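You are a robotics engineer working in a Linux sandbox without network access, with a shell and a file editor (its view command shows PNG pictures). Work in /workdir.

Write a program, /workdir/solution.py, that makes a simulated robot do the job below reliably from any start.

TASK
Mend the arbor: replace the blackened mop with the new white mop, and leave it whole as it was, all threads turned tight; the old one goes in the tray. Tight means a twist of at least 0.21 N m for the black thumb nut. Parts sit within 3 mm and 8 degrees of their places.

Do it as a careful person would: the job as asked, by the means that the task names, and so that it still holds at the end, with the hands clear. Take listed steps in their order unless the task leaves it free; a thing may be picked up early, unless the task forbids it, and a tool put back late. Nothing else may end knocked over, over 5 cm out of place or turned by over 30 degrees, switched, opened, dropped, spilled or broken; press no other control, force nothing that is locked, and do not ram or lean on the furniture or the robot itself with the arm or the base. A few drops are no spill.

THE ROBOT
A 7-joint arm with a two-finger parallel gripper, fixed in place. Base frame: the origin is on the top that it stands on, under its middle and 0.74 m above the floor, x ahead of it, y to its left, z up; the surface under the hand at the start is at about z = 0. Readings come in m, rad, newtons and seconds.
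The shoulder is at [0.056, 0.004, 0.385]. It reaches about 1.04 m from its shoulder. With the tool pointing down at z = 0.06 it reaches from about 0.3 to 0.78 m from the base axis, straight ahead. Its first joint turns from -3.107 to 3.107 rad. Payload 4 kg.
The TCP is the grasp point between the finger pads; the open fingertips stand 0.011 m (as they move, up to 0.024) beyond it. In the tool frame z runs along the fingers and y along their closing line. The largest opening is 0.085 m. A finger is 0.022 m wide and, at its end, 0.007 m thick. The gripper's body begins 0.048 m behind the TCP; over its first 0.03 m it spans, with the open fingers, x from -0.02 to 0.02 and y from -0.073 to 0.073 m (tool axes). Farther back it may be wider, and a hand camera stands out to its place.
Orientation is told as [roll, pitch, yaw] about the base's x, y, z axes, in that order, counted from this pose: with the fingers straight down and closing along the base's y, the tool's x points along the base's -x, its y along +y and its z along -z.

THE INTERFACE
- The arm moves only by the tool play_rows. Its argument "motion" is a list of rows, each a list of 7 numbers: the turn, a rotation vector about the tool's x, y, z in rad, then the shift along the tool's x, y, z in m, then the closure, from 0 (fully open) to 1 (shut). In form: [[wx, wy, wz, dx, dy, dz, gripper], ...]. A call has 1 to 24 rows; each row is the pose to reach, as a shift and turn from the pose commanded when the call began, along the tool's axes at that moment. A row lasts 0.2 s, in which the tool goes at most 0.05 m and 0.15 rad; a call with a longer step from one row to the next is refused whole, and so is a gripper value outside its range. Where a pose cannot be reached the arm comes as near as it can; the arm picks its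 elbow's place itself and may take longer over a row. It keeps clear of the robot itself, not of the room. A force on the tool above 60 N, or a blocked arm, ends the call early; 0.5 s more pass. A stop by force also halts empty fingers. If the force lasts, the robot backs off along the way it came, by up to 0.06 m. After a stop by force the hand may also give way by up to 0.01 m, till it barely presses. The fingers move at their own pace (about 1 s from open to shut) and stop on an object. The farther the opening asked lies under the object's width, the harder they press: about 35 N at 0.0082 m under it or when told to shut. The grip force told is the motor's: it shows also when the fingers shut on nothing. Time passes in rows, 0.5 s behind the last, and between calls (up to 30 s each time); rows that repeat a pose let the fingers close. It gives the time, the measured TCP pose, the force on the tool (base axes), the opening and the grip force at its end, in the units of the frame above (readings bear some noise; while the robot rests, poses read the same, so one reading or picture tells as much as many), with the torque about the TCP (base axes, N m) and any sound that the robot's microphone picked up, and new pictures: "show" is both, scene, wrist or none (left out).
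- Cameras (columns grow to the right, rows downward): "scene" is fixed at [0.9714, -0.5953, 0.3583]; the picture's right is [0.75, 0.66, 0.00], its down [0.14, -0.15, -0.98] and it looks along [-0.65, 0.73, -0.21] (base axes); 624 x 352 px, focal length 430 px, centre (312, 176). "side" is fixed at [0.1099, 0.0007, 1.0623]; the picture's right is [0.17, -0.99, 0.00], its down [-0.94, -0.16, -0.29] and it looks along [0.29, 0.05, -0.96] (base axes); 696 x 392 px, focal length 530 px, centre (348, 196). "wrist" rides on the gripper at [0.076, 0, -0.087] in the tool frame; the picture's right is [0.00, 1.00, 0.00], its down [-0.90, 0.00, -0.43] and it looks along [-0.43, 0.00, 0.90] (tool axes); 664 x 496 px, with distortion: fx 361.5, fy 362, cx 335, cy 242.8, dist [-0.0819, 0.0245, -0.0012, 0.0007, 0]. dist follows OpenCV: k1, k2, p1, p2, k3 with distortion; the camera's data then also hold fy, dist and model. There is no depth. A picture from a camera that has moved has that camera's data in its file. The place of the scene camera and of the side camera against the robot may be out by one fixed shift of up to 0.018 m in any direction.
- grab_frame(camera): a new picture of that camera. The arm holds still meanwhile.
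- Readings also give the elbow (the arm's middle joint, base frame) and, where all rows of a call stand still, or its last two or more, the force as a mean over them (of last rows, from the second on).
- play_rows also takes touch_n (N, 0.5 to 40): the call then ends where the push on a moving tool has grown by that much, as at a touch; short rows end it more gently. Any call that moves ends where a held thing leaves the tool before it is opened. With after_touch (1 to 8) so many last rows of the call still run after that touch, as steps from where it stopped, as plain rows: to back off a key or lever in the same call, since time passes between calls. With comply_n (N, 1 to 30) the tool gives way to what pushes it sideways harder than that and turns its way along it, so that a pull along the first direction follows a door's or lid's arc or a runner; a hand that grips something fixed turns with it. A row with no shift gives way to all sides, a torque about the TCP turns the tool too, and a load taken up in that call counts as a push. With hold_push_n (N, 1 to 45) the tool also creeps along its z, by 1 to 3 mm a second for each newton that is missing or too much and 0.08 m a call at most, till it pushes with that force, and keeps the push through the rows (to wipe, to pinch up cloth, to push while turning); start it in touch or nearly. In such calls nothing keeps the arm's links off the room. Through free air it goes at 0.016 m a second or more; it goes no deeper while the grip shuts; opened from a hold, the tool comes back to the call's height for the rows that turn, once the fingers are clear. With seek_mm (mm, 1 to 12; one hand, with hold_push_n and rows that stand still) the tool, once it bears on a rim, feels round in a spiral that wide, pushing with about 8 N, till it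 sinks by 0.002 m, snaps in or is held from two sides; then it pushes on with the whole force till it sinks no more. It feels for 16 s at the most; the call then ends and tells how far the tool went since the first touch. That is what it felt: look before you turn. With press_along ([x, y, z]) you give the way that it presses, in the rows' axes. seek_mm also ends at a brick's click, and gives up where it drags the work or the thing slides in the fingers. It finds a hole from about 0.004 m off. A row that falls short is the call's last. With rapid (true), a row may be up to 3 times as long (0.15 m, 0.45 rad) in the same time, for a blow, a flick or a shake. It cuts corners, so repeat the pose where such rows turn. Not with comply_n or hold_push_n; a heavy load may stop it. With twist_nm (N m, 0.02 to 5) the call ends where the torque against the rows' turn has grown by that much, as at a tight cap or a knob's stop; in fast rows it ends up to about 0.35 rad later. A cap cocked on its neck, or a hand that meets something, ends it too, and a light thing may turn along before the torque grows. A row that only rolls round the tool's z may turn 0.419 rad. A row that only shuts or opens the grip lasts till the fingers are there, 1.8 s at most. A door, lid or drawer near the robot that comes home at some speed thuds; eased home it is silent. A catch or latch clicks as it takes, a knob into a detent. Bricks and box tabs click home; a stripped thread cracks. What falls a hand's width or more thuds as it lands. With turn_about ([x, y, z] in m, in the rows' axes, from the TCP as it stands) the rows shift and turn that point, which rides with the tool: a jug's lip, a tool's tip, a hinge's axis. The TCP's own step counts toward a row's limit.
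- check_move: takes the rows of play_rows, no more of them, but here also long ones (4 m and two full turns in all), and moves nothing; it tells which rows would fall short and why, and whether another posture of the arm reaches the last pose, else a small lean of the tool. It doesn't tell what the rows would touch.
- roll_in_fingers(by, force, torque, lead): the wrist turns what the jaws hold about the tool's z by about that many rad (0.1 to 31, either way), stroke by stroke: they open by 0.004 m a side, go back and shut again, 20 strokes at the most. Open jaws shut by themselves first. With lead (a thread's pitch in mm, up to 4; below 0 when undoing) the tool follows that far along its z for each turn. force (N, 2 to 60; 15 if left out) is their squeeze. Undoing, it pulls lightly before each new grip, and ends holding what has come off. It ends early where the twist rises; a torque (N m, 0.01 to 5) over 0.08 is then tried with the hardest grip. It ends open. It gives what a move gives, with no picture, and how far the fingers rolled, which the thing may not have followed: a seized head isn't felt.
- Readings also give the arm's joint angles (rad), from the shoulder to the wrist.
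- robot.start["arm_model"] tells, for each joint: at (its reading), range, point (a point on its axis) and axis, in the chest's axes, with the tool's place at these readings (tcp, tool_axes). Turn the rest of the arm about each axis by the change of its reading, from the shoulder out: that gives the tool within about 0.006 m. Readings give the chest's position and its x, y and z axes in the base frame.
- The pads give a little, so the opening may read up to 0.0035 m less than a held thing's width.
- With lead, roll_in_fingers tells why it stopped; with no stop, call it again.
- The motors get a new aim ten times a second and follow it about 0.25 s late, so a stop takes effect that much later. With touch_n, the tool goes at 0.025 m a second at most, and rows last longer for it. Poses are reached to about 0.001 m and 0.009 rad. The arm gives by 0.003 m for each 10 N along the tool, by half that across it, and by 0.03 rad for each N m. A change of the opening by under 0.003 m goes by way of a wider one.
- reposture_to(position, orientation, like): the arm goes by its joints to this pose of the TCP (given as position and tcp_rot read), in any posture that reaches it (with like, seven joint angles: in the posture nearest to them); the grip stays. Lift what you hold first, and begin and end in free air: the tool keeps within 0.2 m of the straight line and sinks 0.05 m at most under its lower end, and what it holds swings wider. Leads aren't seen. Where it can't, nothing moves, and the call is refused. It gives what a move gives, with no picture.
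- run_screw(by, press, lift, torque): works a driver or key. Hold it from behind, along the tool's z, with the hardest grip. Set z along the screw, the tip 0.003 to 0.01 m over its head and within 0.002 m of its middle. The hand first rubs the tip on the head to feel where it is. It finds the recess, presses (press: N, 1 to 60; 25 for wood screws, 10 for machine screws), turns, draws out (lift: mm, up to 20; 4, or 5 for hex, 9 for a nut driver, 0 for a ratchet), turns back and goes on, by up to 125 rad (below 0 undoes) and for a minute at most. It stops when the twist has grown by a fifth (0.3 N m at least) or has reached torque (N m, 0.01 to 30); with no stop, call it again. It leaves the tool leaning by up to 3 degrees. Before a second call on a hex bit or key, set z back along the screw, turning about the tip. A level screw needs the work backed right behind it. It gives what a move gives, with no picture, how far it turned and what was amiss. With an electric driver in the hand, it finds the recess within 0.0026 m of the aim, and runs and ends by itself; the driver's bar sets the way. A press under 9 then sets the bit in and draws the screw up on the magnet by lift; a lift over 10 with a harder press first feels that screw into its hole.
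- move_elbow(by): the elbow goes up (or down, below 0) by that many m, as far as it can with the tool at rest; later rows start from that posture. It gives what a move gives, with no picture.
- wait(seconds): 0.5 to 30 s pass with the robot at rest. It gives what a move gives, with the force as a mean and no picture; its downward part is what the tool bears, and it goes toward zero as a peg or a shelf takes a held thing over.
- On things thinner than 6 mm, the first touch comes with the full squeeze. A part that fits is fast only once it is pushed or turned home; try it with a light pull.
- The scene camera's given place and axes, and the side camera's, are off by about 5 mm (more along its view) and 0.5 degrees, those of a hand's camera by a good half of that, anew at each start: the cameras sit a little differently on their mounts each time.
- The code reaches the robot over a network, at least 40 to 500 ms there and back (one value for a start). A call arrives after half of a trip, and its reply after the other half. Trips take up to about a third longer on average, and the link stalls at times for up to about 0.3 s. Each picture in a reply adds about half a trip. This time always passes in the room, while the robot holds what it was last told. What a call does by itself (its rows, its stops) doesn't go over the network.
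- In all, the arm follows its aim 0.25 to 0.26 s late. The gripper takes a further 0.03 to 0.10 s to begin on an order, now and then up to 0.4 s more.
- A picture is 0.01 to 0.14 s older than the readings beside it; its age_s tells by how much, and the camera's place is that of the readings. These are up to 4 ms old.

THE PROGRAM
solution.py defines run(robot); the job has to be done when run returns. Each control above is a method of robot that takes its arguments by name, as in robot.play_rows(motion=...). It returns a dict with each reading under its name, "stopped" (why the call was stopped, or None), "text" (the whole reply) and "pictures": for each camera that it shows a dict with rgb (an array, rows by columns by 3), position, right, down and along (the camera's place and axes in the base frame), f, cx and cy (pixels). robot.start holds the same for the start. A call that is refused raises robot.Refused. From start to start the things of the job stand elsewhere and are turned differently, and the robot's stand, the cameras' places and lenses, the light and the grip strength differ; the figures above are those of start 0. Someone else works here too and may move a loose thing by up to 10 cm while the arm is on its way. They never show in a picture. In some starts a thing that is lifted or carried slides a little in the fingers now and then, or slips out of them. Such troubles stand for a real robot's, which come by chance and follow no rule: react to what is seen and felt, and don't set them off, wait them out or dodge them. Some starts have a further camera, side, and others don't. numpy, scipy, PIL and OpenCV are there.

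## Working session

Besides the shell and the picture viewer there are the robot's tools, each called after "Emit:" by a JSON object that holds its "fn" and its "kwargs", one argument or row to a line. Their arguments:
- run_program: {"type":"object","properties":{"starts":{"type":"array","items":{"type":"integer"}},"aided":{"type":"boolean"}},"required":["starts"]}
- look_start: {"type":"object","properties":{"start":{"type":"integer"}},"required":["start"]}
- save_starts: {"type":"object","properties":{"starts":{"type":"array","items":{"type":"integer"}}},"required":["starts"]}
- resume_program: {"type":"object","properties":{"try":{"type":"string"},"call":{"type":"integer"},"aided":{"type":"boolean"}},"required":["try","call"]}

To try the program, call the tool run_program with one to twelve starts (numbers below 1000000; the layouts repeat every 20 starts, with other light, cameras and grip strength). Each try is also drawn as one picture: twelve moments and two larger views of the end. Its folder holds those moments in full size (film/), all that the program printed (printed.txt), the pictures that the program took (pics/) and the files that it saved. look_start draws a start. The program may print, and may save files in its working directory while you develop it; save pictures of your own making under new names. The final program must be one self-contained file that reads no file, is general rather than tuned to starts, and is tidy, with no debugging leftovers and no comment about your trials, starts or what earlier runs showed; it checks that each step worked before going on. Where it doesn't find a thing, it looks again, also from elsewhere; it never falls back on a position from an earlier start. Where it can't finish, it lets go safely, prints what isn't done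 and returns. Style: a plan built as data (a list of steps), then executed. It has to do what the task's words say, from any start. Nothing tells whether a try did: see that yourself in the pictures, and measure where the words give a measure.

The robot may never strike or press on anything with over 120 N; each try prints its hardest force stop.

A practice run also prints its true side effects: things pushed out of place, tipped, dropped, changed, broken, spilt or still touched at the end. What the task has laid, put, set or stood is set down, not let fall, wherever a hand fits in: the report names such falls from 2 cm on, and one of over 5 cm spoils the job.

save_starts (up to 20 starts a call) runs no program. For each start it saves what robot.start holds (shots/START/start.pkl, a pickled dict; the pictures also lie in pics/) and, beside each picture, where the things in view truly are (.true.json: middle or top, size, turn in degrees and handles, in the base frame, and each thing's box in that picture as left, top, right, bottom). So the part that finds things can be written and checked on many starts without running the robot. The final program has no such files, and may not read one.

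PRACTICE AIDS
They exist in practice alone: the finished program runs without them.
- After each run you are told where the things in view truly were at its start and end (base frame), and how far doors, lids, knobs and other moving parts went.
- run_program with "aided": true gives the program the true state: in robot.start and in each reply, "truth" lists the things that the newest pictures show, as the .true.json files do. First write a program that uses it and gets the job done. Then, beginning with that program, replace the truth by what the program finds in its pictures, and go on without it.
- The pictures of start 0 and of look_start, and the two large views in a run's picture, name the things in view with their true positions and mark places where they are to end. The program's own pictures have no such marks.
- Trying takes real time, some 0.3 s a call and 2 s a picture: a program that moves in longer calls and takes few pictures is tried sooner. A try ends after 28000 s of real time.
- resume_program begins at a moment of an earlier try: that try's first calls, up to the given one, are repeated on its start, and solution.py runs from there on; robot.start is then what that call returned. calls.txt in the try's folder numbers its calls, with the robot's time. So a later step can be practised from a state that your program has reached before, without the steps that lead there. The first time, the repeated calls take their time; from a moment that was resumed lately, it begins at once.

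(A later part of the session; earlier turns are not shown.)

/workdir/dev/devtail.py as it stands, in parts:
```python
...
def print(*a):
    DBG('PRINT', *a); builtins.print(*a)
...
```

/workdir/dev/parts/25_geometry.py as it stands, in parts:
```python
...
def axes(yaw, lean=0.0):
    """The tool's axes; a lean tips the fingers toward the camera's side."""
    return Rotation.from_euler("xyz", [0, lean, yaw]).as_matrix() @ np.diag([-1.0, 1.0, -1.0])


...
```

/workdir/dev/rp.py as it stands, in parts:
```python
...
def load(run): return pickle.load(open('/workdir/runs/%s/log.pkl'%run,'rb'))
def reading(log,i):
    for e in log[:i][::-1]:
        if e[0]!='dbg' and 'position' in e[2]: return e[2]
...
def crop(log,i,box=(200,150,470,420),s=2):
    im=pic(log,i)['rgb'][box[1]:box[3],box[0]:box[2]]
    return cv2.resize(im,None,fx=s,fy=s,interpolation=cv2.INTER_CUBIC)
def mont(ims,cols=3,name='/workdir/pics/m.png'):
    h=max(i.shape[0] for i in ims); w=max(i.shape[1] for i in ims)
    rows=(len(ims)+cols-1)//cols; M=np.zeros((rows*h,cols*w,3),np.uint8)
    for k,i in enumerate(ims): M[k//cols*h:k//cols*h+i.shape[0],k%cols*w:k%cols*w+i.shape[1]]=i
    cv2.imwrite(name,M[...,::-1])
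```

```bash
cd /workdir && cat > dev/stats.py <<'EOF'
import sys,glob,pickle,numpy as np,re
for d in sorted(glob.glob('/workdir/runs/%s_start*'%sys.argv[1]),key=lambda s:int(s.split('start')[1])):
    log=pickle.load(open(d+'/log.pkl','rb')); step=''; out=[]; fmax=(0,''); arb=None; minq=(9,''); tight=[]; seeks=[]
    for i,e in enumerate(log):
        if e[0]=='dbg':
            if e[1][0]=='STEP': step=e[1][1]
            if e[1][0]=='hold' and np.abs(e[1][2]-e[1][3]).max()>1.5: out.append('slide %s %s->%s'%(e[1][1],np.round(e[1][2],1),np.round(e[1][4],1)))
            continue
        o=e[2]
        if 'wrist_force' in o:
            f=np.linalg.norm(o['wrist_force'])
            if f>fmax[0]: fmax=(round(f,1),step[:14])
            if 'seek_mm' in e[1]: seeks.append(step[8:14])
            if 'heard' in o['text']: out.append('%s@%s'%(re.search('heard[^\n]*',o['text']).group(0),step))
            if e[1].get('twist_nm') in (.36,.3): tight.append('%.2f'%o['moment'][2])
        for t in o.get('truth',[]):
            if t['name']=='arbor block':
                c=np.array(t['centre'])
                if arb is not None and np.linalg.norm(c-arb)>.0019: out.append('arbor moved %.0f @%s'%(np.linalg.norm(c-arb)*1e3,step))
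                arb=c
    print(d.split('/')[-1],'Fmax',fmax,'seeks',seeks,'M',tight,out)
EOF
python dev/stats.py 018; python dev/stats.py 017
```

```text
018_start5 Fmax (np.float64(5.9), 'tighten the nu') seeks ['flange', 'nut ba'] M ['-0.10', '-0.14'] []
018_start7 Fmax (np.float64(8.5), 'put the spacer') seeks ['spacer', 'flange', 'nut ba'] M ['-0.06', '-0.01'] ['arbor moved 4 @put the spacer back']
018_start8 Fmax (np.float64(5.6), 'unscrew the nu') seeks ['white ', 'spacer', 'red mo', 'nut ba'] M ['0.00', '-0.02'] []
018_start9 Fmax (np.float64(4.7), 'tighten the nu') seeks [] M ['-0.11', '-0.15'] []
018_start10 Fmax (np.float64(6.9), 'tighten the nu') seeks ['white ', 'red mo', 'flange', 'nut ba'] M ['-0.19', '-0.23'] []
018_start11 Fmax (np.float64(4.0), 'tighten the nu') seeks ['white ', 'red mo', 'nut ba'] M ['-0.09', '-0.06'] []
018_start12 Fmax (np.float64(4.5), 'tighten the nu') seeks ['spacer', 'nut ba'] M ['-0.10', '0.06'] ['slide white mop [-0.3 -0.2  9.8]->[-0.1  0.   3.4]']
018_start13 Fmax (np.float64(4.4), 'unscrew the nu') seeks [] M ['-0.06', '-0.12'] []
018_start14 Fmax (np.float64(4.0), 'unscrew the nu') seeks ['spacer', 'nut ba'] M ['-0.12', '-0.16'] []
018_start15 Fmax (np.float64(5.1), 'unscrew the nu') seeks ['spacer', 'flange', 'nut ba'] M ['-0.08', '-0.21'] []
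018_start16 Fmax (np.float64(4.1), 'tighten the nu') seeks [] M ['-0.08', '-0.06'] ['slide flange [ 0.6  0.3 15.1]->[ 0.9  0.3 16.8]']
018_start17 Fmax (np.float64(9.2), 'put the white ') seeks ['white ', 'red mo', 'flange', 'nut ba'] M ['-0.15', '-0.11'] ['arbor moved 6 @put the white mop on']
017_start0 Fmax (np.float64(4.8), 'tighten the nu') seeks [] M ['0.02', '-0.06'] []
017_start1 Fmax (np.float64(4.8), 'tighten the nu') seeks [] M ['-0.12', '-0.14'] []
017_start2 Fmax (np.float64(4.8), 'unscrew the nu') seeks ['white '] M [] ['heard: thud@lay the spacer aside']
017_start4 Fmax (np.float64(6.1), 'put the white ') seeks ['white ', 'flange'] M ['-0.03', '-0.12'] ['arbor moved 4 @put the white mop on']
```

```bash
cd /workdir && cat > dev/ins.py <<'EOF'
exec(open('/workdir/dev/rp.py').read())
np.set_printoptions(precision=1,suppress=True,linewidth=200,sign=' ')
for d in sorted(sum([glob.glob('/workdir/runs/%s_start*'%a) for a in sys.argv[1:]],[])):
    log=load(d.split('/')[-1])
    for i,e in enumerate(log):
        if e[0]=='dbg' and e[1][0]=='hold':
            sp=log[i-2][1][2]; off=e[1][4]/1e3
            calls=[x for x in log[i+1:i+9] if x[0]=='play_rows']
            k=[n for n,c in enumerate(calls) if 'touch_n' in c[1]][0]
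            t=calls[k][2]; A=axes(t['tcp_rot'][2]); goal=sp-A@off
            s=calls[k+1]; sk='seek_mm' in s[1]
            ee=lambda r:(A.T@(np.array(r['position'])-goal))[:2]*1e3
            if sk or '-a' in sys.argv: print(d.split('start')[1],e[1][1][:6],'hover',ee(calls[k-1][2]),'touch',ee(t),'z%.1f'%(t['position'][2]*1e3),'F',np.array(t['wrist_force']),*(('seek',ee(s[2]),'z%.1f'%(s[2]['position'][2]*1e3),'%.1fs'%(s[2]['time']-t['time']),np.array(s[2]['wrist_force']),(s[2]['stopped'] or '')[:20]) if sk else ()),'dx%.1f'%(e[1][4][0]-e[1][3][0]))
EOF
python dev/ins.py 017 018
```

```text
2 white  hover [-0.2 -0.4] touch [-0.  -0.2] z168.6 F [-2.6 -1.3  1.2] seek [-1.1 -0.2] z117.6 6.7s [-1.  -0.3  1.6] stopped in row 3: it dx-0.1
4 white  hover [-1.1  0. ] touch [ 0.6  0.6] z135.8 F [ 2.5  2.5 -1.3] seek [ 1.1 -2.7] z117.5 21.1s [ 0.7  0.8  6. ]  dx-0.1
4 flange hover [ 0.3 -0.3] touch [-0.6  1. ] z190.5 F [-0.9 -0.6  0.3] seek [ 2.2 -0.3] z159.3 5.7s [-0.4  0.2  0.7] stopped in row 3: it dx0.7
10 white  hover [ 1.   0.1] touch [ 0.9 -0.4] z190.4 F [-1.4 -0.7 -0.2] seek [ 0.3 -0.3] z117.7 9.0s [-1.1  0.7  4.8]  dx-0.5
10 red mo hover [-0.3  0.1] touch [ 0.2 -0.1] z166.1 F [-2.6 -1.4 -1.8] seek [-0.3  0.4] z145.3 14.0s [-1.4  0.3  0.4] stopped in row 3: it dx-0.3
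10 flange hover [ 1.5  0.7] touch [ 0.3 -0.1] z190.2 F [ 0.3  0.1  0. ] seek [-1.8 -0.9] z159.2 5.2s [-0.6  0.8 -0.2] stopped in row 3: it dx-1.3
10 thumb  hover [ 0.5 -0.6] touch [-0.3 -0.8] z192.4 F [-0.3 -0.5 -0.3] seek [-4.7 -0.1] z180.8 6.9s [-0.5 -0.1 -0.6] stopped in row 3: it dx-2.7
11 white  hover [-0.3  0.4] touch [ 0.  1.] z190.2 F [ 0.3  0.3  0.5] seek [-1.   0.6] z117.5 8.2s [ 0.4  0.8  0.9] stopped in row 3: it dx0.2
11 red mo hover [-0.5  1. ] touch [-0.5  0.1] z187.2 F [-0.6 -0.4  0.4] seek [-1.9  0.2] z143.5 6.3s [-0.7  0.2  1.9] stopped in row 3: it dx0.4
11 thumb  hover [ 0.  -0.1] touch [-0.  -0.2] z191.8 F [-0.5 -0.3  0.4] seek [-4.2 -0.5] z180.2 5.8s [ 0.6 -0.5  0.3] stopped in row 3: it dx-2.7
12 spacer hover [-0.8 -0.3] touch [ 0.2  0.2] z172.1 F [-0.2 -0.3 -0.6] seek [-0.9 -0.7] z132.2 9.7s [ 0.5 -1.7  1.3] stopped in row 3: it dx-1.4
12 thumb  hover [-0.5  0.9] touch [-1.2  0.6] z190.2 F [-0.7 -0.5  0.8] seek [-2.   0.6] z180.1 3.7s [-0.2  0.  -0.5] stopped in row 3: it dx-0.9
14 spacer hover [ 0.4  0.2] touch [-1.1 -0.3] z192.9 F [-0.2  0.   0.6] seek [-1.4 -0.2] z132.0 7.2s [-0.5  0.4  0.7] stopped in row 3: it dx-1.7
14 thumb  hover [ 0.7  0.2] touch [-1.3 -0.2] z190.9 F [-0.6  0.1  0.9] seek [-2.2 -0.1] z180.4 3.3s [-0.4  0.5  0. ] stopped in row 3: it dx-1.3
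15 spacer hover [-0.1  0.1] touch [-0.7 -0.5] z193.3 F [-1.3  0.  -1.1] seek [-1.4 -0.8] z132.8 6.8s [-0.3 -0.4  0.8] stopped in row 3: it dx-1.9
15 flange hover [ 0.1 -0.5] touch [ 0.1  0.8] z189.5 F [ 0.  -0.5 -0.1] seek [-2.  -1.5] z158.3 6.2s [ 0.1 -0.3  0.7] stopped in row 3: it dx-0.3
15 thumb  hover [ 0.2  0.1] touch [ 1. -0.] z193.2 F [-0.4 -0.8  0.6] seek [-3.  -0.2] z181.2 6.8s [ 0.1 -0.5  1.2] stopped in row 3: it dx-1.7
17 white  hover [-0.3  0.8] touch [ 0.  -0.2] z189.4 F [-0.2  0.4 -0.2] seek [-5.2  4.4] z117.5 23.3s [ 0.8  8.7  3. ]  dx0.1
17 red mo hover [ 0.  -0.4] touch [-0.1 -0.2] z187.2 F [ 0.3 -0.3  0.2] seek [-0.7 -0.3] z144.2 6.4s [-0.1  0.4 -0.4] stopped in row 3: it dx-0.2
17 flange hover [-0.4  0.3] touch [-0.9 -0. ] z188.1 F [-0.7  0.2 -1. ] seek [-1.3 -0.5] z159.3 5.4s [-0.4 -0.4 -0.8] stopped in row 3: it dx-0.4
17 thumb  hover [ 0.2 -0.6] touch [ 0.9 -0.4] z191.8 F [-0.7 -0.6  0.4] seek [-4.1  0.3] z180.4 6.0s [ 1.2  0.   0.3] stopped in row 3: it dx-2.6
5 flange hover [-0.1  0.2] touch [-0.4 -0. ] z190.7 F [-0.3  0.   0.7] seek [ 2.3  0.7] z159.6 5.9s [ 0.6 -0.3  0.2] stopped in row 3: it dx1.0
5 thumb  hover [ 1.2  0.7] touch [ 0.7  1.5] z192.9 F [ 0.5 -0.1  0.5] seek [ 2.7  0.4] z181.1 4.1s [ 0.5  0.2  1.2] stopped in row 3: it dx1.1
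7 spacer hover [ 0.4 -0.3] touch [ 0.2  0.3] z192.1 F [ 0.4 -0.7  0.9] seek [-3.5  2. ] z130.6 24.6s [-0.2  7.5  4.1]  dx-0.8
7 flange hover [ 1.   0.1] touch [ 0.6  0. ] z191.6 F [ 1.2  0.  -0.6] seek [ 3.3 -0.3] z160.6 5.2s [ 0.4 -0.4  0.3] stopped in row 3: it dx0.4
7 thumb  hover [ 0.1  0.9] touch [-0.2 -0.2] z193.2 F [-0.1  0.2  0. ] seek [ 2.5  0.8] z181.1 4.1s [ 0.2 -0.1  0.3] stopped in row 3: it dx0.8
8 white  hover [ 0.1 -0. ] touch [ 1.1  0. ] z149.1 F [ 1.  -2.6 -0.6] seek [ 1.2  0.4] z117.5 12.6s [ 0.  -0.5  1.9] stopped in row 3: it dx0.1
8 spacer hover [ 0.2 -0.4] touch [-0.5  0.4] z193.1 F [ 0.2  0.2 -0.9] seek [-1.2 -0.5] z131.7 14.5s [ 0.1 -0.6 -0.7] stopped in row 3: it dx-2.4
8 red mo hover [ 0.1 -1.3] touch [ 0.4 -0.6] z189.1 F [ 0.8 -1.6  0. ] seek [ 1.4  0.3] z145.8 6.4s [ 0.  -0.4  0.2] stopped in row 3: it dx-0.0
8 thumb  hover [ 0.4 -0.2] touch [-0.1 -1.5] z192.9 F [-0.5 -1.   0. ] seek [-2.   0.9] z180.8 5.1s [ 1.  -0.3  1.5] stopped in row 3: it dx-2.4
```

```bash
cd /workdir && cat > /tmp/a.py <<'EOF'
exec(open('/workdir/dev/rp.py').read())
np.set_printoptions(precision=1,suppress=True,linewidth=200,sign=' ')
NAME={'thumb nut':'black thumb nut','flange':'steel flange','spacer':'brass spacer','red mop':'red felt mop','white mop':'white mop'}
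ims=[]
for d in sorted(glob.glob('/workdir/runs/018_start*')):
    run=d.split('/')[-1]; log=load(run)
    for i,e in enumerate(log):
        if e[0]=='dbg' and e[1][0]=='hold' and (abs(e[1][4][0]-e[1][3][0])>1.2 or np.abs(e[1][2]-e[1][3]).max()>1.5):
            pics=[k for k in range(i) if log[k][0]=='grab_frame'][-2:]
            row=[]
            for k in pics:
                r=reading(log,k); A=axes(r['tcp_rot'][2])
                t=[t for t in log[k][2]['truth'] if t['name']==NAME[e[1][1]] and np.linalg.norm(np.array(t['centre'])-r['position'])<.04]
                sc=[x[1][5] for x in log[k+1:k+3] if x[0]=='dbg' and x[1][0]=='part'][-1]
                row+= [A.T@(np.array(t[0]['centre'])-r['position'])*1e3 if t else None, t[0]['tilt'] if t else '', '%.3f'%sc]
                if run[9:] in ('10','8','12') : ims.append(crop(log,k,(235,230,435,400),1.5))
            print(run[9:],e[1][1],e[1][2],e[1][3],e[1][4],*row)
mont(ims,4)
EOF
python /tmp/a.py
```

```text
10 flange [  0.1   0.2  15.4] [-0.  -0.5 15.3] [-1.4 -0.5 17.1] [ 0.1 -0.1 19.6] 0 0.008 [ 0.5 -0.4 19.7] 0 -0.009
10 thumb nut [-0.7  0.4 12.9] [-1.5 -0.  13. ] [-4.2 -0.  16.5] [-1.2  0.4 19.8] 0 0.014 [-1.1 -0.3 19.8] 0 -0.020
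11 thumb nut [-0.3 -0.5 12.9] [-0.5 -0.3 12.4] [-3.2 -0.3 15.7] [ 0.3 -0.  19.2] 0 0.039 [  0.5   0.3  19.2] 0 0.005
12 white mop [-0.3 -0.2  9.8] [-5.5  0.1  9.8] [-0.1  0.   3.4] [-1.   0.2 17.9] 0 -0.003 [-0.6  0.1 11.1] 0 0.066
12 spacer [ 1.4 -0.3 11.1] [ 0.9 -0.2 11.2] [-0.5 -0.2 13. ] [  0.3   0.3  20. ] 0 -0.005 [-0.1  0.1 20.1] 0 -0.023
13 spacer [ 1.9 -0.3 11.2] [ 1.  -0.2 12.6] [ 2.4 -0.2 10.7] [  0.1   0.1  20.3] 0 -0.021 [  1.    1.2  18.9] 0 -0.001
14 spacer [-1.1 -0.1 11.4] [-1.3 -0.2 11.4] [-3.  -0.2 13.5] [-0.9 -0.2 19.8] 0 0.016 [-0.5  0.4 19.7] 0 -0.005
14 thumb nut [-0.   0.3 12.8] [-0.1 -0.  12.8] [-1.4 -0.  14.4] [  1.2   0.   19.8] 0 -0.002 [ 1.  -0.3 19.2] 1 -0.018
15 spacer [ 1.3 -0.4 11.2] [ 0.7 -0.4 11.5] [-1.2 -0.4 13.9] [ 0.6 -0.6 20.8] 0 0.019 [  1.5   0.8  20.4] 0 -0.006
15 thumb nut [  0.7   0.3  12.7] [-0.1 -0.3 13.1] [-1.7 -0.3 15.2] [ 0.8 -0.2 20.5] 0 0.005 [ 1.  -0.5 19.9] 0 -0.016
16 flange [  0.6   0.3  15.1] [  2.3   0.3  15. ] [  0.9   0.3  16.8] [-0.7 -0.5 20.5] 0 -0.023 [-1.1  0.6 22.1] 0 -0.039
17 thumb nut [-0.1  0.3 13. ] [-0.5  0.  13. ] [-3.1  0.1 16.5] [  0.3   0.4  19.5] 0 0.008 [-0.4 -0.4 19.1] 0 -0.025
5 spacer [ 0.8 -0.  11.3] [  0.5   0.1  11.3] [-0.7  0.  12.9] [-0.6 -0.2 19.8] 0 -0.033 [-1.6 -0.4 19.9] 0 -0.049
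8 spacer [  0.9   0.2  11.1] [ 0.2 -0.2 11.3] [-2.2 -0.2 14.3] [-0.2 -0.1 20. ] 0 0.006 [-1.1 -0.6 19.8] 0 -0.025
8 thumb nut [ 1.5 -0.  12.9] [  1.4   0.3  12.3] [-1.   0.3 15.5] [ 1.1 -0.1 20.2] 0 0.003 [-0.  -0.1 20.4] 0 -0.028
9 spacer [-0.2 -0.1 11. ] [-0.8 -0.1 11.1] [-2.2 -0.1 12.9] [-1.2 -0.4 20. ] 0 0.006 [-1.2 -0.2 20. ] 0 -0.012
```

View /workdir/pics/m.png

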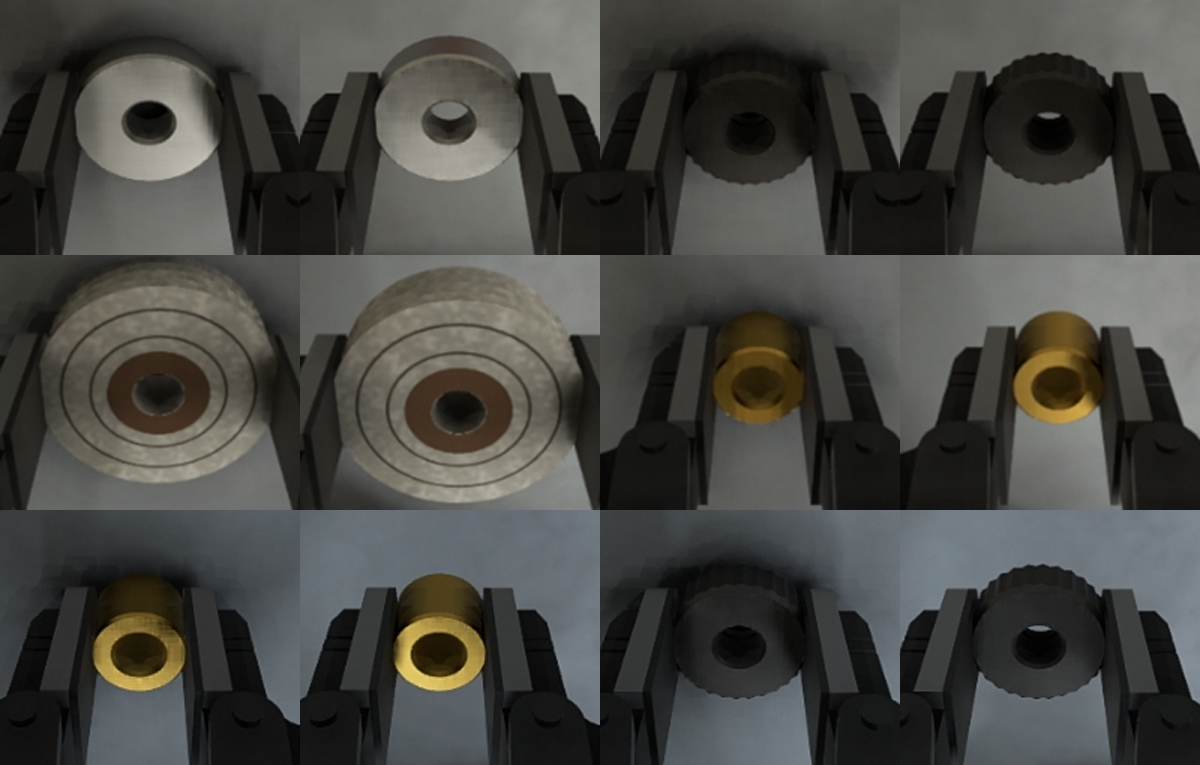

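```bash
cd /workdir
for r in 013 014 015; do echo == $r; tail -42 runs/${r}_start0/printed.txt | cut -c1-170; done | tail -110; sed -n 1,200p dev/probe4.py | tail -50
```

```text
== 013
    s [('black thumb nut', [0.543, 0.198, 0.007], 93.0, 0)]
grip 361.6 [0.392, 0.1793, 0.1855] e [ 0.5  1.1 -0.8] q7 -1.3 ez 0.66 F [-0.03, 0.13, 0.11] Mz -0.01 w 0.0415  
roll-5.00 366.0 [0.3927, 0.1798, 0.1845] e [ 1.2  1.6 -1.8] q7 1.7 ez 0.64 F [-0.4, 0.3, -0.8] Mz 0.0 w 0.0415  
grip 367.1 [0.3921, 0.1791, 0.1847] e [ 0.6  0.9 -1.6] q7 1.7 ez 0.64 F [0.1, 0.08, 0.12] Mz 0.01 w 0.0198  
roll5.00 371.3 [0.3926, 0.1799, 0.183] e [ 1.1  1.7 -2.1] q7 -1.3 ez 0.66 F [0.9, -0.1, -0.7] Mz 0.01 w 0.0198  
    s [('black thumb nut', [0.543, 0.198, 0.007], 93.0, 0)]
grip 372.6 [0.3923, 0.1803, 0.1831] e [ 0.8  2.1 -2. ] q7 -1.3 ez 0.66 F [-0.03, 0.05, -0.21] Mz 0.02 w 0.0417  
roll-5.00 376.9 [0.3931, 0.1789, 0.1842] e [ 1.6  0.7 -0.9] q7 1.7 ez 0.64 F [0.3, 0.0, -0.6] Mz 0.0 w 0.0417  
grip 378.0 [0.393, 0.1789, 0.1841] e [ 1.5  0.7 -1. ] q7 1.7 ez 0.64 F [-0.18, -0.07, 0.17] Mz 0.01 w 0.0196  
roll5.00 382.4 [0.3915, 0.1794, 0.1817] e [-0.   1.2 -2.2] q7 -1.3 ez 0.68 F [-1.1, 1.3, -1.1] Mz -0.01 w 0.0196  
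    s [('black thumb nut', [0.543, 0.198, 0.007], 93.0, 0)]
grip 383.7 [0.3918, 0.1797, 0.1819] e [ 0.3  1.5 -2. ] q7 -1.3 ez 0.68 F [0.19, -0.11, 0.31] Mz 0.02 w 0.0417  
roll-5.00 387.9 [0.3926, 0.1806, 0.1822] e [ 1.1  2.4 -1.7] q7 1.8 ez 0.66 F [-0.6, 1.5, 0.0] Mz -0.02 w 0.0417  
grip 389.1 [0.3921, 0.1797, 0.1823] e [ 0.6  1.5 -1.6] q7 1.8 ez 0.67 F [0.34, 0.31, -0.12] Mz -0.01 w 0.0195  
roll5.00 393.5 [0.3926, 0.1804, 0.1812] e [ 1.1  2.2 -1.5] q7 -1.4 ez 0.69 F [-0.3, -0.7, -0.8] Mz 0.01 w 0.0195  
    s [('black thumb nut', [0.543, 0.198, 0.007], 93.0, 0)]
grip 394.8 [0.3921, 0.1799, 0.1812] e [ 0.6  1.7 -1.5] q7 -1.4 ez 0.69 F [0.06, -0.05, -0.06] Mz -0.01 w 0.0416  
roll-5.00 399.2 [0.3925, 0.1799, 0.1805] e [ 1.   1.7 -2.2] q7 1.8 ez 0.67 F [0.1, 0.4, -1.3] Mz 0.01 w 0.0416  
grip 400.3 [0.3924, 0.1799, 0.1804] e [ 0.9  1.7 -2.3] q7 1.8 ez 0.67 F [-0.13, -0.13, 0.16] Mz -0.03 w 0.0196  
roll5.00 405.4 [0.3916, 0.1792, 0.1794] e [ 0.1  1.  -2.1] q7 -1.4 ez 0.69 F [-0.1, -0.4, -0.4] Mz 0.02 w 0.0196  
    s [('black thumb nut', [0.543, 0.198, 0.007], 93.0, 0)]
grip 406.6 [0.3917, 0.1793, 0.1795] e [ 0.2  1.1 -2. ] q7 -1.4 ez 0.69 F [-0.23, -0.11, 0.12] Mz -0.01 w 0.0418  
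roll-5.00 411.6 [0.3917, 0.1796, 0.1795] e [ 0.2  1.4 -2. ] q7 1.7 ez 0.64 F [0.0, -1.0, -0.6] Mz -0.03 w 0.0418  
grip 412.8 [0.3917, 0.1797, 0.1794] e [ 0.2  1.5 -2.1] q7 1.7 ez 0.64 F [-0.21, 0.02, 0.13] Mz 0.02 w 0.0198  
roll5.00 416.9 [0.3918, 0.1798, 0.1788] e [ 0.3  1.6 -1.5] q7 -1.2 ez 0.65 F [-0.2, 0.6, -1.1] Mz -0.01 w 0.0198  
    s [('black thumb nut', [0.543, 0.198, 0.007], 93.0, 0)]
grip 418.2 [0.3918, 0.1794, 0.1785] e [ 0.3  1.2 -1.8] q7 -1.2 ez 0.65 F [0.08, -0.35, -0.03] Mz -0.01 w 0.0416  
roll-5.00 422.3 [0.3928, 0.1804, 0.1786] e [ 1.3  2.2 -1.7] q7 1.7 ez 0.62 F [0.0, -0.3, 0.3] Mz 0.02 w 0.0416  
grip 423.4 [0.3927, 0.1805, 0.1786] e [ 1.2  2.3 -1.7] q7 1.7 ez 0.63 F [0.26, 0.14, 0.13] Mz 0.03 w 0.0197  
roll5.00 427.7 [0.3922, 0.1802, 0.1763] e [ 0.7  2.  -2.8] q7 -1.3 ez 0.67 F [-0.3, -0.5, 0.4] Mz -0.01 w 0.0197  
    s [('black thumb nut', [0.543, 0.198, 0.007], 93.0, 0)]
grip 429.0 [0.3921, 0.1799, 0.1762] e [ 0.6  1.7 -2.9] q7 -1.3 ez 0.67 F [-0.1, 0.11, 0.13] Mz -0.01 w 0.0428  
roll-5.00 433.2 [0.3918, 0.1792, 0.1772] e [ 0.3  1.  -1.9] q7 1.7 ez 0.62 F [0.0, 0.2, 0.3] Mz -0.02 w 0.0428  
grip 434.4 [0.3916, 0.1792, 0.1772] e [ 0.1  1.  -1.9] q7 1.7 ez 0.63 F [-0.17, -0.01, 0.04] Mz 0.01 w 0.0197  
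roll5.00 438.7 [0.3929, 0.1802, 0.1754] e [ 1.4  2.  -2.5] q7 -1.3 ez 0.67 F [-0.5, -0.4, 0.4] Mz 0.02 w 0.0197  
    s [('black thumb nut', [0.543, 0.198, 0.007], 93.0, 0)]
grip 440.0 [0.3927, 0.18, 0.1754] e [ 1.2  1.8 -2.5] q7 -1.3 ez 0.67 F [-0.07, 0.08, -0.08] Mz -0.01 w 0.0428  
roll-5.00 444.2 [0.3929, 0.1791, 0.1766] e [ 1.4  0.9 -1.3] q7 1.8 ez 0.67 F [0.3, -0.1, -1.0] Mz -0.04 w 0.0428  
grip 445.3 [0.3926, 0.1795, 0.1763] e [ 1.1  1.3 -1.6] q7 1.8 ez 0.67 F [-0.11, -0.18, -0.25] Mz 0.0 w 0.0197  
roll5.00 449.6 [0.3923, 0.1802, 0.1736] e [ 0.8  2.  -3.1] q7 -1.2 ez 0.65 F [0.4, -0.3, 0.3] Mz 0.0 w 0.0197  
    s [('black thumb nut', [0.543, 0.198, 0.007], 93.0, 0)]
wait 451.3 [0.3923, 0.1802, 0.1736] e [ 0.8  2.  -3.1] q7 -1.2 ez 0.65 F [-0.02, 0.01, -0.01] Mz -0.01 w 0.0197  
== 014
grip 399.6 [0.3911, 0.1786, 0.1762] e [-0.6  0.3  0.9] q7 1.3 ez 0.63 F [-0.68, -1.23, 0.18] Mz 0.01 w 0.0307  
roll4.80 403.6 [0.3913, 0.1782, 0.1745] e [-0.4 -0.1  0.3] q7 -1.6 ez 0.69 F [-0.3, -0.8, 0.6] Mz -0.05 w 0.0307  
    s [('black thumb nut', [0.391, 0.179, 0.158], 134.0, 0)]
grip 404.7 [0.3914, 0.1783, 0.1746] e [-0.3  0.   0.4] q7 -1.6 ez 0.69 F [0.05, -0.06, -0.46] Mz 0.01 w 0.0427  
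roll-4.80 408.9 [0.3917, 0.1782, 0.1752] e [ 0.  -0.1  1. ] q7 1.4 ez 0.67 F [-0.7, 0.1, 0.6] Mz 0.02 w 0.0427  
grip 410.1 [0.3918, 0.1784, 0.1752] e [0.1 0.1 1. ] q7 1.4 ez 0.67 F [-0.18, 0.12, -0.01] Mz 0.03 w 0.0311  
roll4.80 414.0 [0.3916, 0.1787, 0.1738] e [-0.1  0.4  0.8] q7 -1.4 ez 0.64 F [-3.4, -0.3, 0.4] Mz -0.03 w 0.0311  
    s [('black thumb nut', [0.391, 0.179, 0.157], -141.0, 0)]
grip 415.1 [0.3924, 0.1789, 0.1743] e [0.7 0.6 1.3] q7 -1.4 ez 0.64 F [-0.71, -0.02, -0.66] Mz 0.0 w 0.0419  
roll-4.80 419.2 [0.3923, 0.1775, 0.1736] e [ 0.6 -0.8  0.6] q7 1.4 ez 0.67 F [-0.4, 0.4, -0.7] Mz 0.0 w 0.0419  
grip 420.4 [0.3925, 0.1782, 0.1738] e [ 0.8 -0.1  0.8] q7 1.4 ez 0.67 F [0.35, 1.14, 0.07] Mz 0.0 w 0.0312  
roll4.80 424.4 [0.3918, 0.1795, 0.1723] e [0.1 1.2 0.4] q7 -1.6 ez 0.69 F [-2.2, 0.6, -0.8] Mz -0.07 w 0.0312  
    s [('black thumb nut', [0.391, 0.179, 0.155], -57.0, 0)]
grip 425.6 [0.3921, 0.1785, 0.1717] e [ 0.4  0.2 -0.2] q7 -1.6 ez 0.69 F [-0.85, 0.21, -0.38] Mz -0.03 w 0.0422  
roll-4.80 429.7 [0.3922, 0.1788, 0.1729] e [0.5 0.5 1. ] q7 1.3 ez 0.64 F [0.1, -0.6, 0.3] Mz 0.02 w 0.0422  
grip 430.9 [0.3919, 0.1786, 0.1728] e [0.2 0.3 0.9] q7 1.3 ez 0.64 F [-0.12, -0.26, 0.16] Mz 0.01 w 0.0307  
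roll4.80 434.8 [0.3916, 0.1788, 0.1712] e [-0.1  0.5  0.5] q7 -1.5 ez 0.68 F [-1.7, 1.3, -0.9] Mz 0.03 w 0.0304  
    s [('black thumb nut', [0.391, 0.179, 0.154], 26.0, 0)]
grip 435.9 [0.3915, 0.1777, 0.1719] e [-0.2 -0.6  1.2] q7 -1.5 ez 0.69 F [-0.43, 0.39, -1.55] Mz 0.02 w 0.0422  
roll-4.80 439.9 [0.3926, 0.1779, 0.1713] e [ 0.9 -0.4  0.6] q7 1.4 ez 0.67 F [-0.1, -0.2, 0.0] Mz -0.01 w 0.0422  
grip 441.1 [0.3921, 0.1784, 0.1714] e [0.4 0.1 0.7] q7 1.4 ez 0.67 F [-0.26, -0.17, 0.34] Mz -0.02 w 0.0299  
roll4.80 445.2 [0.3917, 0.1791, 0.1701] e [0.  0.8 0.5] q7 -1.5 ez 0.67 F [-2.8, 2.1, -0.1] Mz 0.05 w 0.0299  
    s [('black thumb nut', [0.391, 0.179, 0.153], 111.0, 0)]
grip 446.3 [0.3919, 0.1778, 0.1704] e [ 0.2 -0.5  0.8] q7 -1.5 ez 0.67 F [-0.12, 0.37, -0.66] Mz 0.03 w 0.0424  
roll-4.80 450.4 [0.392, 0.1786, 0.1705] e [0.3 0.3 0.9] q7 1.4 ez 0.66 F [-0.3, 0.6, -0.6] Mz -0.03 w 0.0424  
grip 451.6 [0.3918, 0.1783, 0.1706] e [0.1 0.  1. ] q7 1.4 ez 0.66 F [-0.05, -0.22, 0.06] Mz -0.05 w 0.0309  
roll4.51 455.6 [0.3912, 0.1787, 0.1693] e [-0.5  0.4  0.8] q7 -1.3 ez 0.69 F [0.0, -0.8, 0.0] Mz -0.22 w 0.0304 stopped in row 12: the torque grew by the amount asked; th
    s [('black thumb nut', [0.391, 0.178, 0.152], -143.0, 0)]
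time: 455.6
position: [0.3912, 0.1787, 0.1693]
tcp_rot: [0.0, -0.005, 1.461]
wrist_force: [0.0, -0.8, 0.0]
moment: [-0.08, 0.04, -0.22]
width: 0.0304
grip_force: 31.9
joint angles: [1.187, 0.744, 1.044, 2.094, -0.904, 0.848, -1.271]
elbow: [0.1748, 0.2645, 0.6893]
joints allow a turn about the tool's z of: [2.094, -6.283]
chest position: [0.0002, 0.0001, 0.3847]
chest axes: [[1.0, 0.0001, 0.0], [-0.0001, 1.0, 0.0], [0.0, 0.0, 1.0]]
stopped in row 12: the torque grew by the amount asked; the commanded pose is now the measured one
wait 457.2 [0.3912, 0.1787, 0.1693] e [-0.5  0.4  0.8] q7 -1.3 ez 0.69 F [-0.49, -0.47, -0.1] Mz 0.02 w 0.0304  
== 015
rep 7.6 [0.392, 0.1799, 0.3498] e [ 0.   0.4 -0.2] q7 -0.2 ez 0.79 F [-0.1, 0.6, 0.3] Mz 0.01 w 0.0852  
rep 9.6 [0.3921, 0.1794, 0.2102] e [ 0.1 -0.1  0.2] q7 -0.3 ez 0.76 F [-0.1, -0.5, 0.2] Mz 0.01 w 0.0852  
go 12.2 [0.3924, 0.1797, 0.1709] e [ 0.4  0.2 -0.1] q7 -0.4 ez 0.74 F [0.2, 0.4, 0.7] Mz -0.04 w 0.0504  
grip 13.6 [0.3923, 0.18, 0.1712] e [0.3 0.5 0.2] q7 -0.4 ez 0.74 F [-0.2, 0.66, 0.46] Mz 0.02 w 0.0306  
-2.685:-0.07 -2.656:-0.10 -2.627:-0.06 -2.593:-0.09 -2.569:-0.07 -2.534:-0.07 -2.503:-0.08 -2.477:-0.08 -2.447:-0.04 -2.417:-0.04 -2.381:-0.02 -2.354:-0.02 -2.325:-0.04 -
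    t [('arbor block', [0.392, 0.18, 0.083], 30.0, 0), ('black thumb nut', [0.392, 0.18, 0.152], 54.0, 0)]
-2.316:0.09 -2.347:0.05 -2.375:0.07 -2.409:0.04 -2.435:0.09 -2.473:0.03 -2.500:0.03 -2.529:0.10 -2.559:0.10 -2.587:0.03 -2.618:0.08 -2.651:0.11 -2.676:0.09 -2.707:0.07 -2
    t [('arbor block', [0.392, 0.18, 0.083], 30.0, 0), ('black thumb nut', [0.392, 0.18, 0.152], 24.0, 0)]
-2.925:-0.06 -2.894:-0.11 -2.868:-0.07 -2.838:-0.10 -2.805:-0.12 -2.775:0.01 -2.746:-0.02 -2.711:-0.04 -2.684:-0.01 -2.651:-0.04 -2.625:-0.05 -2.595:-0.09 -2.566:-0.03 -2
    t [('arbor block', [0.392, 0.18, 0.083], 30.0, 0), ('black thumb nut', [0.392, 0.18, 0.152], 52.0, 0)]
tw 0.04 0.33 62.3 [-0.002, -0.002, 2.981] [0.04, -0.03, -0.1] stopped in row 22: the torque grew by the amount asked; the commanded pose is now the measured one
    t [('arbor block', [0.392, 0.18, 0.083], 30.0, 0), ('black thumb nut', [0.392, 0.18, 0.152], 6.0, 0)]
tw 0.02 0.33 63.6 [0.0, -0.002, 2.962] [0.03, -0.01, -0.17] stopped in row 3: the torque grew by the amount asked; the commanded pose is now the measured one
    t [('arbor block', [0.392, 0.18, 0.083], 30.0, 0), ('black thumb nut', [0.392, 0.18, 0.152], 5.0, 0)]
tw 0.02 0.33 64.9 [0.0, -0.002, 2.948] [0.03, 0.03, -0.11] stopped in row 3: the torque grew by the amount asked; the commanded pose is now the measured one
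    t [('arbor block', [0.392, 0.18, 0.083], 30.0, 0), ('black thumb nut', [0.392, 0.18, 0.152], 4.0, 0)]
2.976:-0.24 3.007:-0.25 3.037:-0.10 3.072:-0.07 3.099:-0.03 3.129:-0.10 -3.122:-0.18 -3.091:-0.18 -3.063:-0.16 -3.035:-0.12 -3.006:-0.13 -2.970:-0.08 -2.943:-0.11 -2.913:
    t [('arbor block', [0.392, 0.18, 0.083], 30.0, 0), ('black thumb nut', [0.392, 0.18, 0.152], 32.0, 0)]
-2.884:0.09 -2.920:0.08 -2.960:0.10 -3.006:0.04 -3.044:0.08 -3.086:0.17 -3.121:0.10 3.122:0.13 3.079:0.12 3.046:0.25 3.004:0.27 2.964:0.28 2.925:0.17 2.883:0.27 2.843:0.2
    t [('arbor block', [0.392, 0.18, 0.083], 30.0, 0), ('black thumb nut', [0.392, 0.18, 0.152], -16.0, 0)]
def run(robot):
    a=A(robot,g=G(.05))
    Z=lambda z:np.array([0,0,z])
    def rep(p,rel=0):
        az=np.arctan2(p[1],p[0]); yaw=az+np.pi+rel
        o=robot.reposture_to(position=p.tolist(),orientation=[0,0,float((yaw+np.pi)%(2*np.pi)-np.pi)],like=[float(az),0.6,0,1.1,0,1.4,rel])
        a.cp=p; a.yaw=yaw; a.lean=0; a.cR=rot([0,0,yaw]); a.rec('rep',o)
    N='black thumb nut'
    S=np.array([0.392,0.1795,0])
    rep(S+Z(0.35)); rep(S+Z(0.21))
    a.go(S+Z(.171),step=0.004); a.grip(G(.02))
    a.rec=lambda tag,o,v=True: A.rec(a,tag,o,False)
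    def steps(d,n,lim=9):
        s=[]
        for k in range(n):
            o=a.r.play_rows(motion=[[0,0,d,0,0,0,a.g]]); a.last=o
            s.append('%.3f:%.2f'%(o['tcp_rot'][2],o['moment'][2])+('!' if 'crack' in o['text'] else ''))
            if abs(o['moment'][2])>lim: break
        print(' '.join(s)); a.tr('t',N,'arbor block')
    def tw(d,n,nm):
        o=a.r.play_rows(motion=[[0,0,d*k,0,0,0,a.g] for k in range(1,n+1)],twist_nm=nm); a.last=o
        print('tw',d,nm,o['time'],o['tcp_rot'],o['moment'],o['stopped']); a.tr('t',N,'arbor block')
    steps(-0.03,14)
    steps(0.03,22,0.33)
    steps(-0.03,16)
    tw(0.04,24,0.33); tw(0.02,24,0.33); tw(0.02,24,0.33)
    steps(-0.03,16)
    steps(0.04,26,0.9)
```

```bash
cd /workdir && ls dev dev/parts && wc -l dev/parts/* && cat dev/build.sh
```

```text
dev:
base.py
build.sh
data.py
devtail.py
ed.py
ins.py
mont.py
parts
probe1.py
probe2.py
probe3.py
probe4.py
rp.py
sol_017.py
stats.py
tr.sh
true.pkl
vis.py

dev/parts:
10_head.py
20_things.py
25_geometry.py
30_view.py
40_arm.py
50_bench.py
60_job.py
70_plan.py
   15 dev/parts/10_head.py
   63 dev/parts/20_things.py
   67 dev/parts/25_geometry.py
  201 dev/parts/30_view.py
  137 dev/parts/40_arm.py
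   84 dev/parts/50_bench.py
  484 dev/parts/60_job.py
   44 dev/parts/70_plan.py
 1095 total
#!/bin/bash
# usage: dev/build.sh dev|final
cd /workdir
if [ "$1" = final ]; then cat dev/parts/*.py | grep -v '# DEV$' > solution.py; else cat dev/parts/*.py dev/devtail.py > solution.py; fi
python -m py_compile solution.py && wc -l solution.py
```

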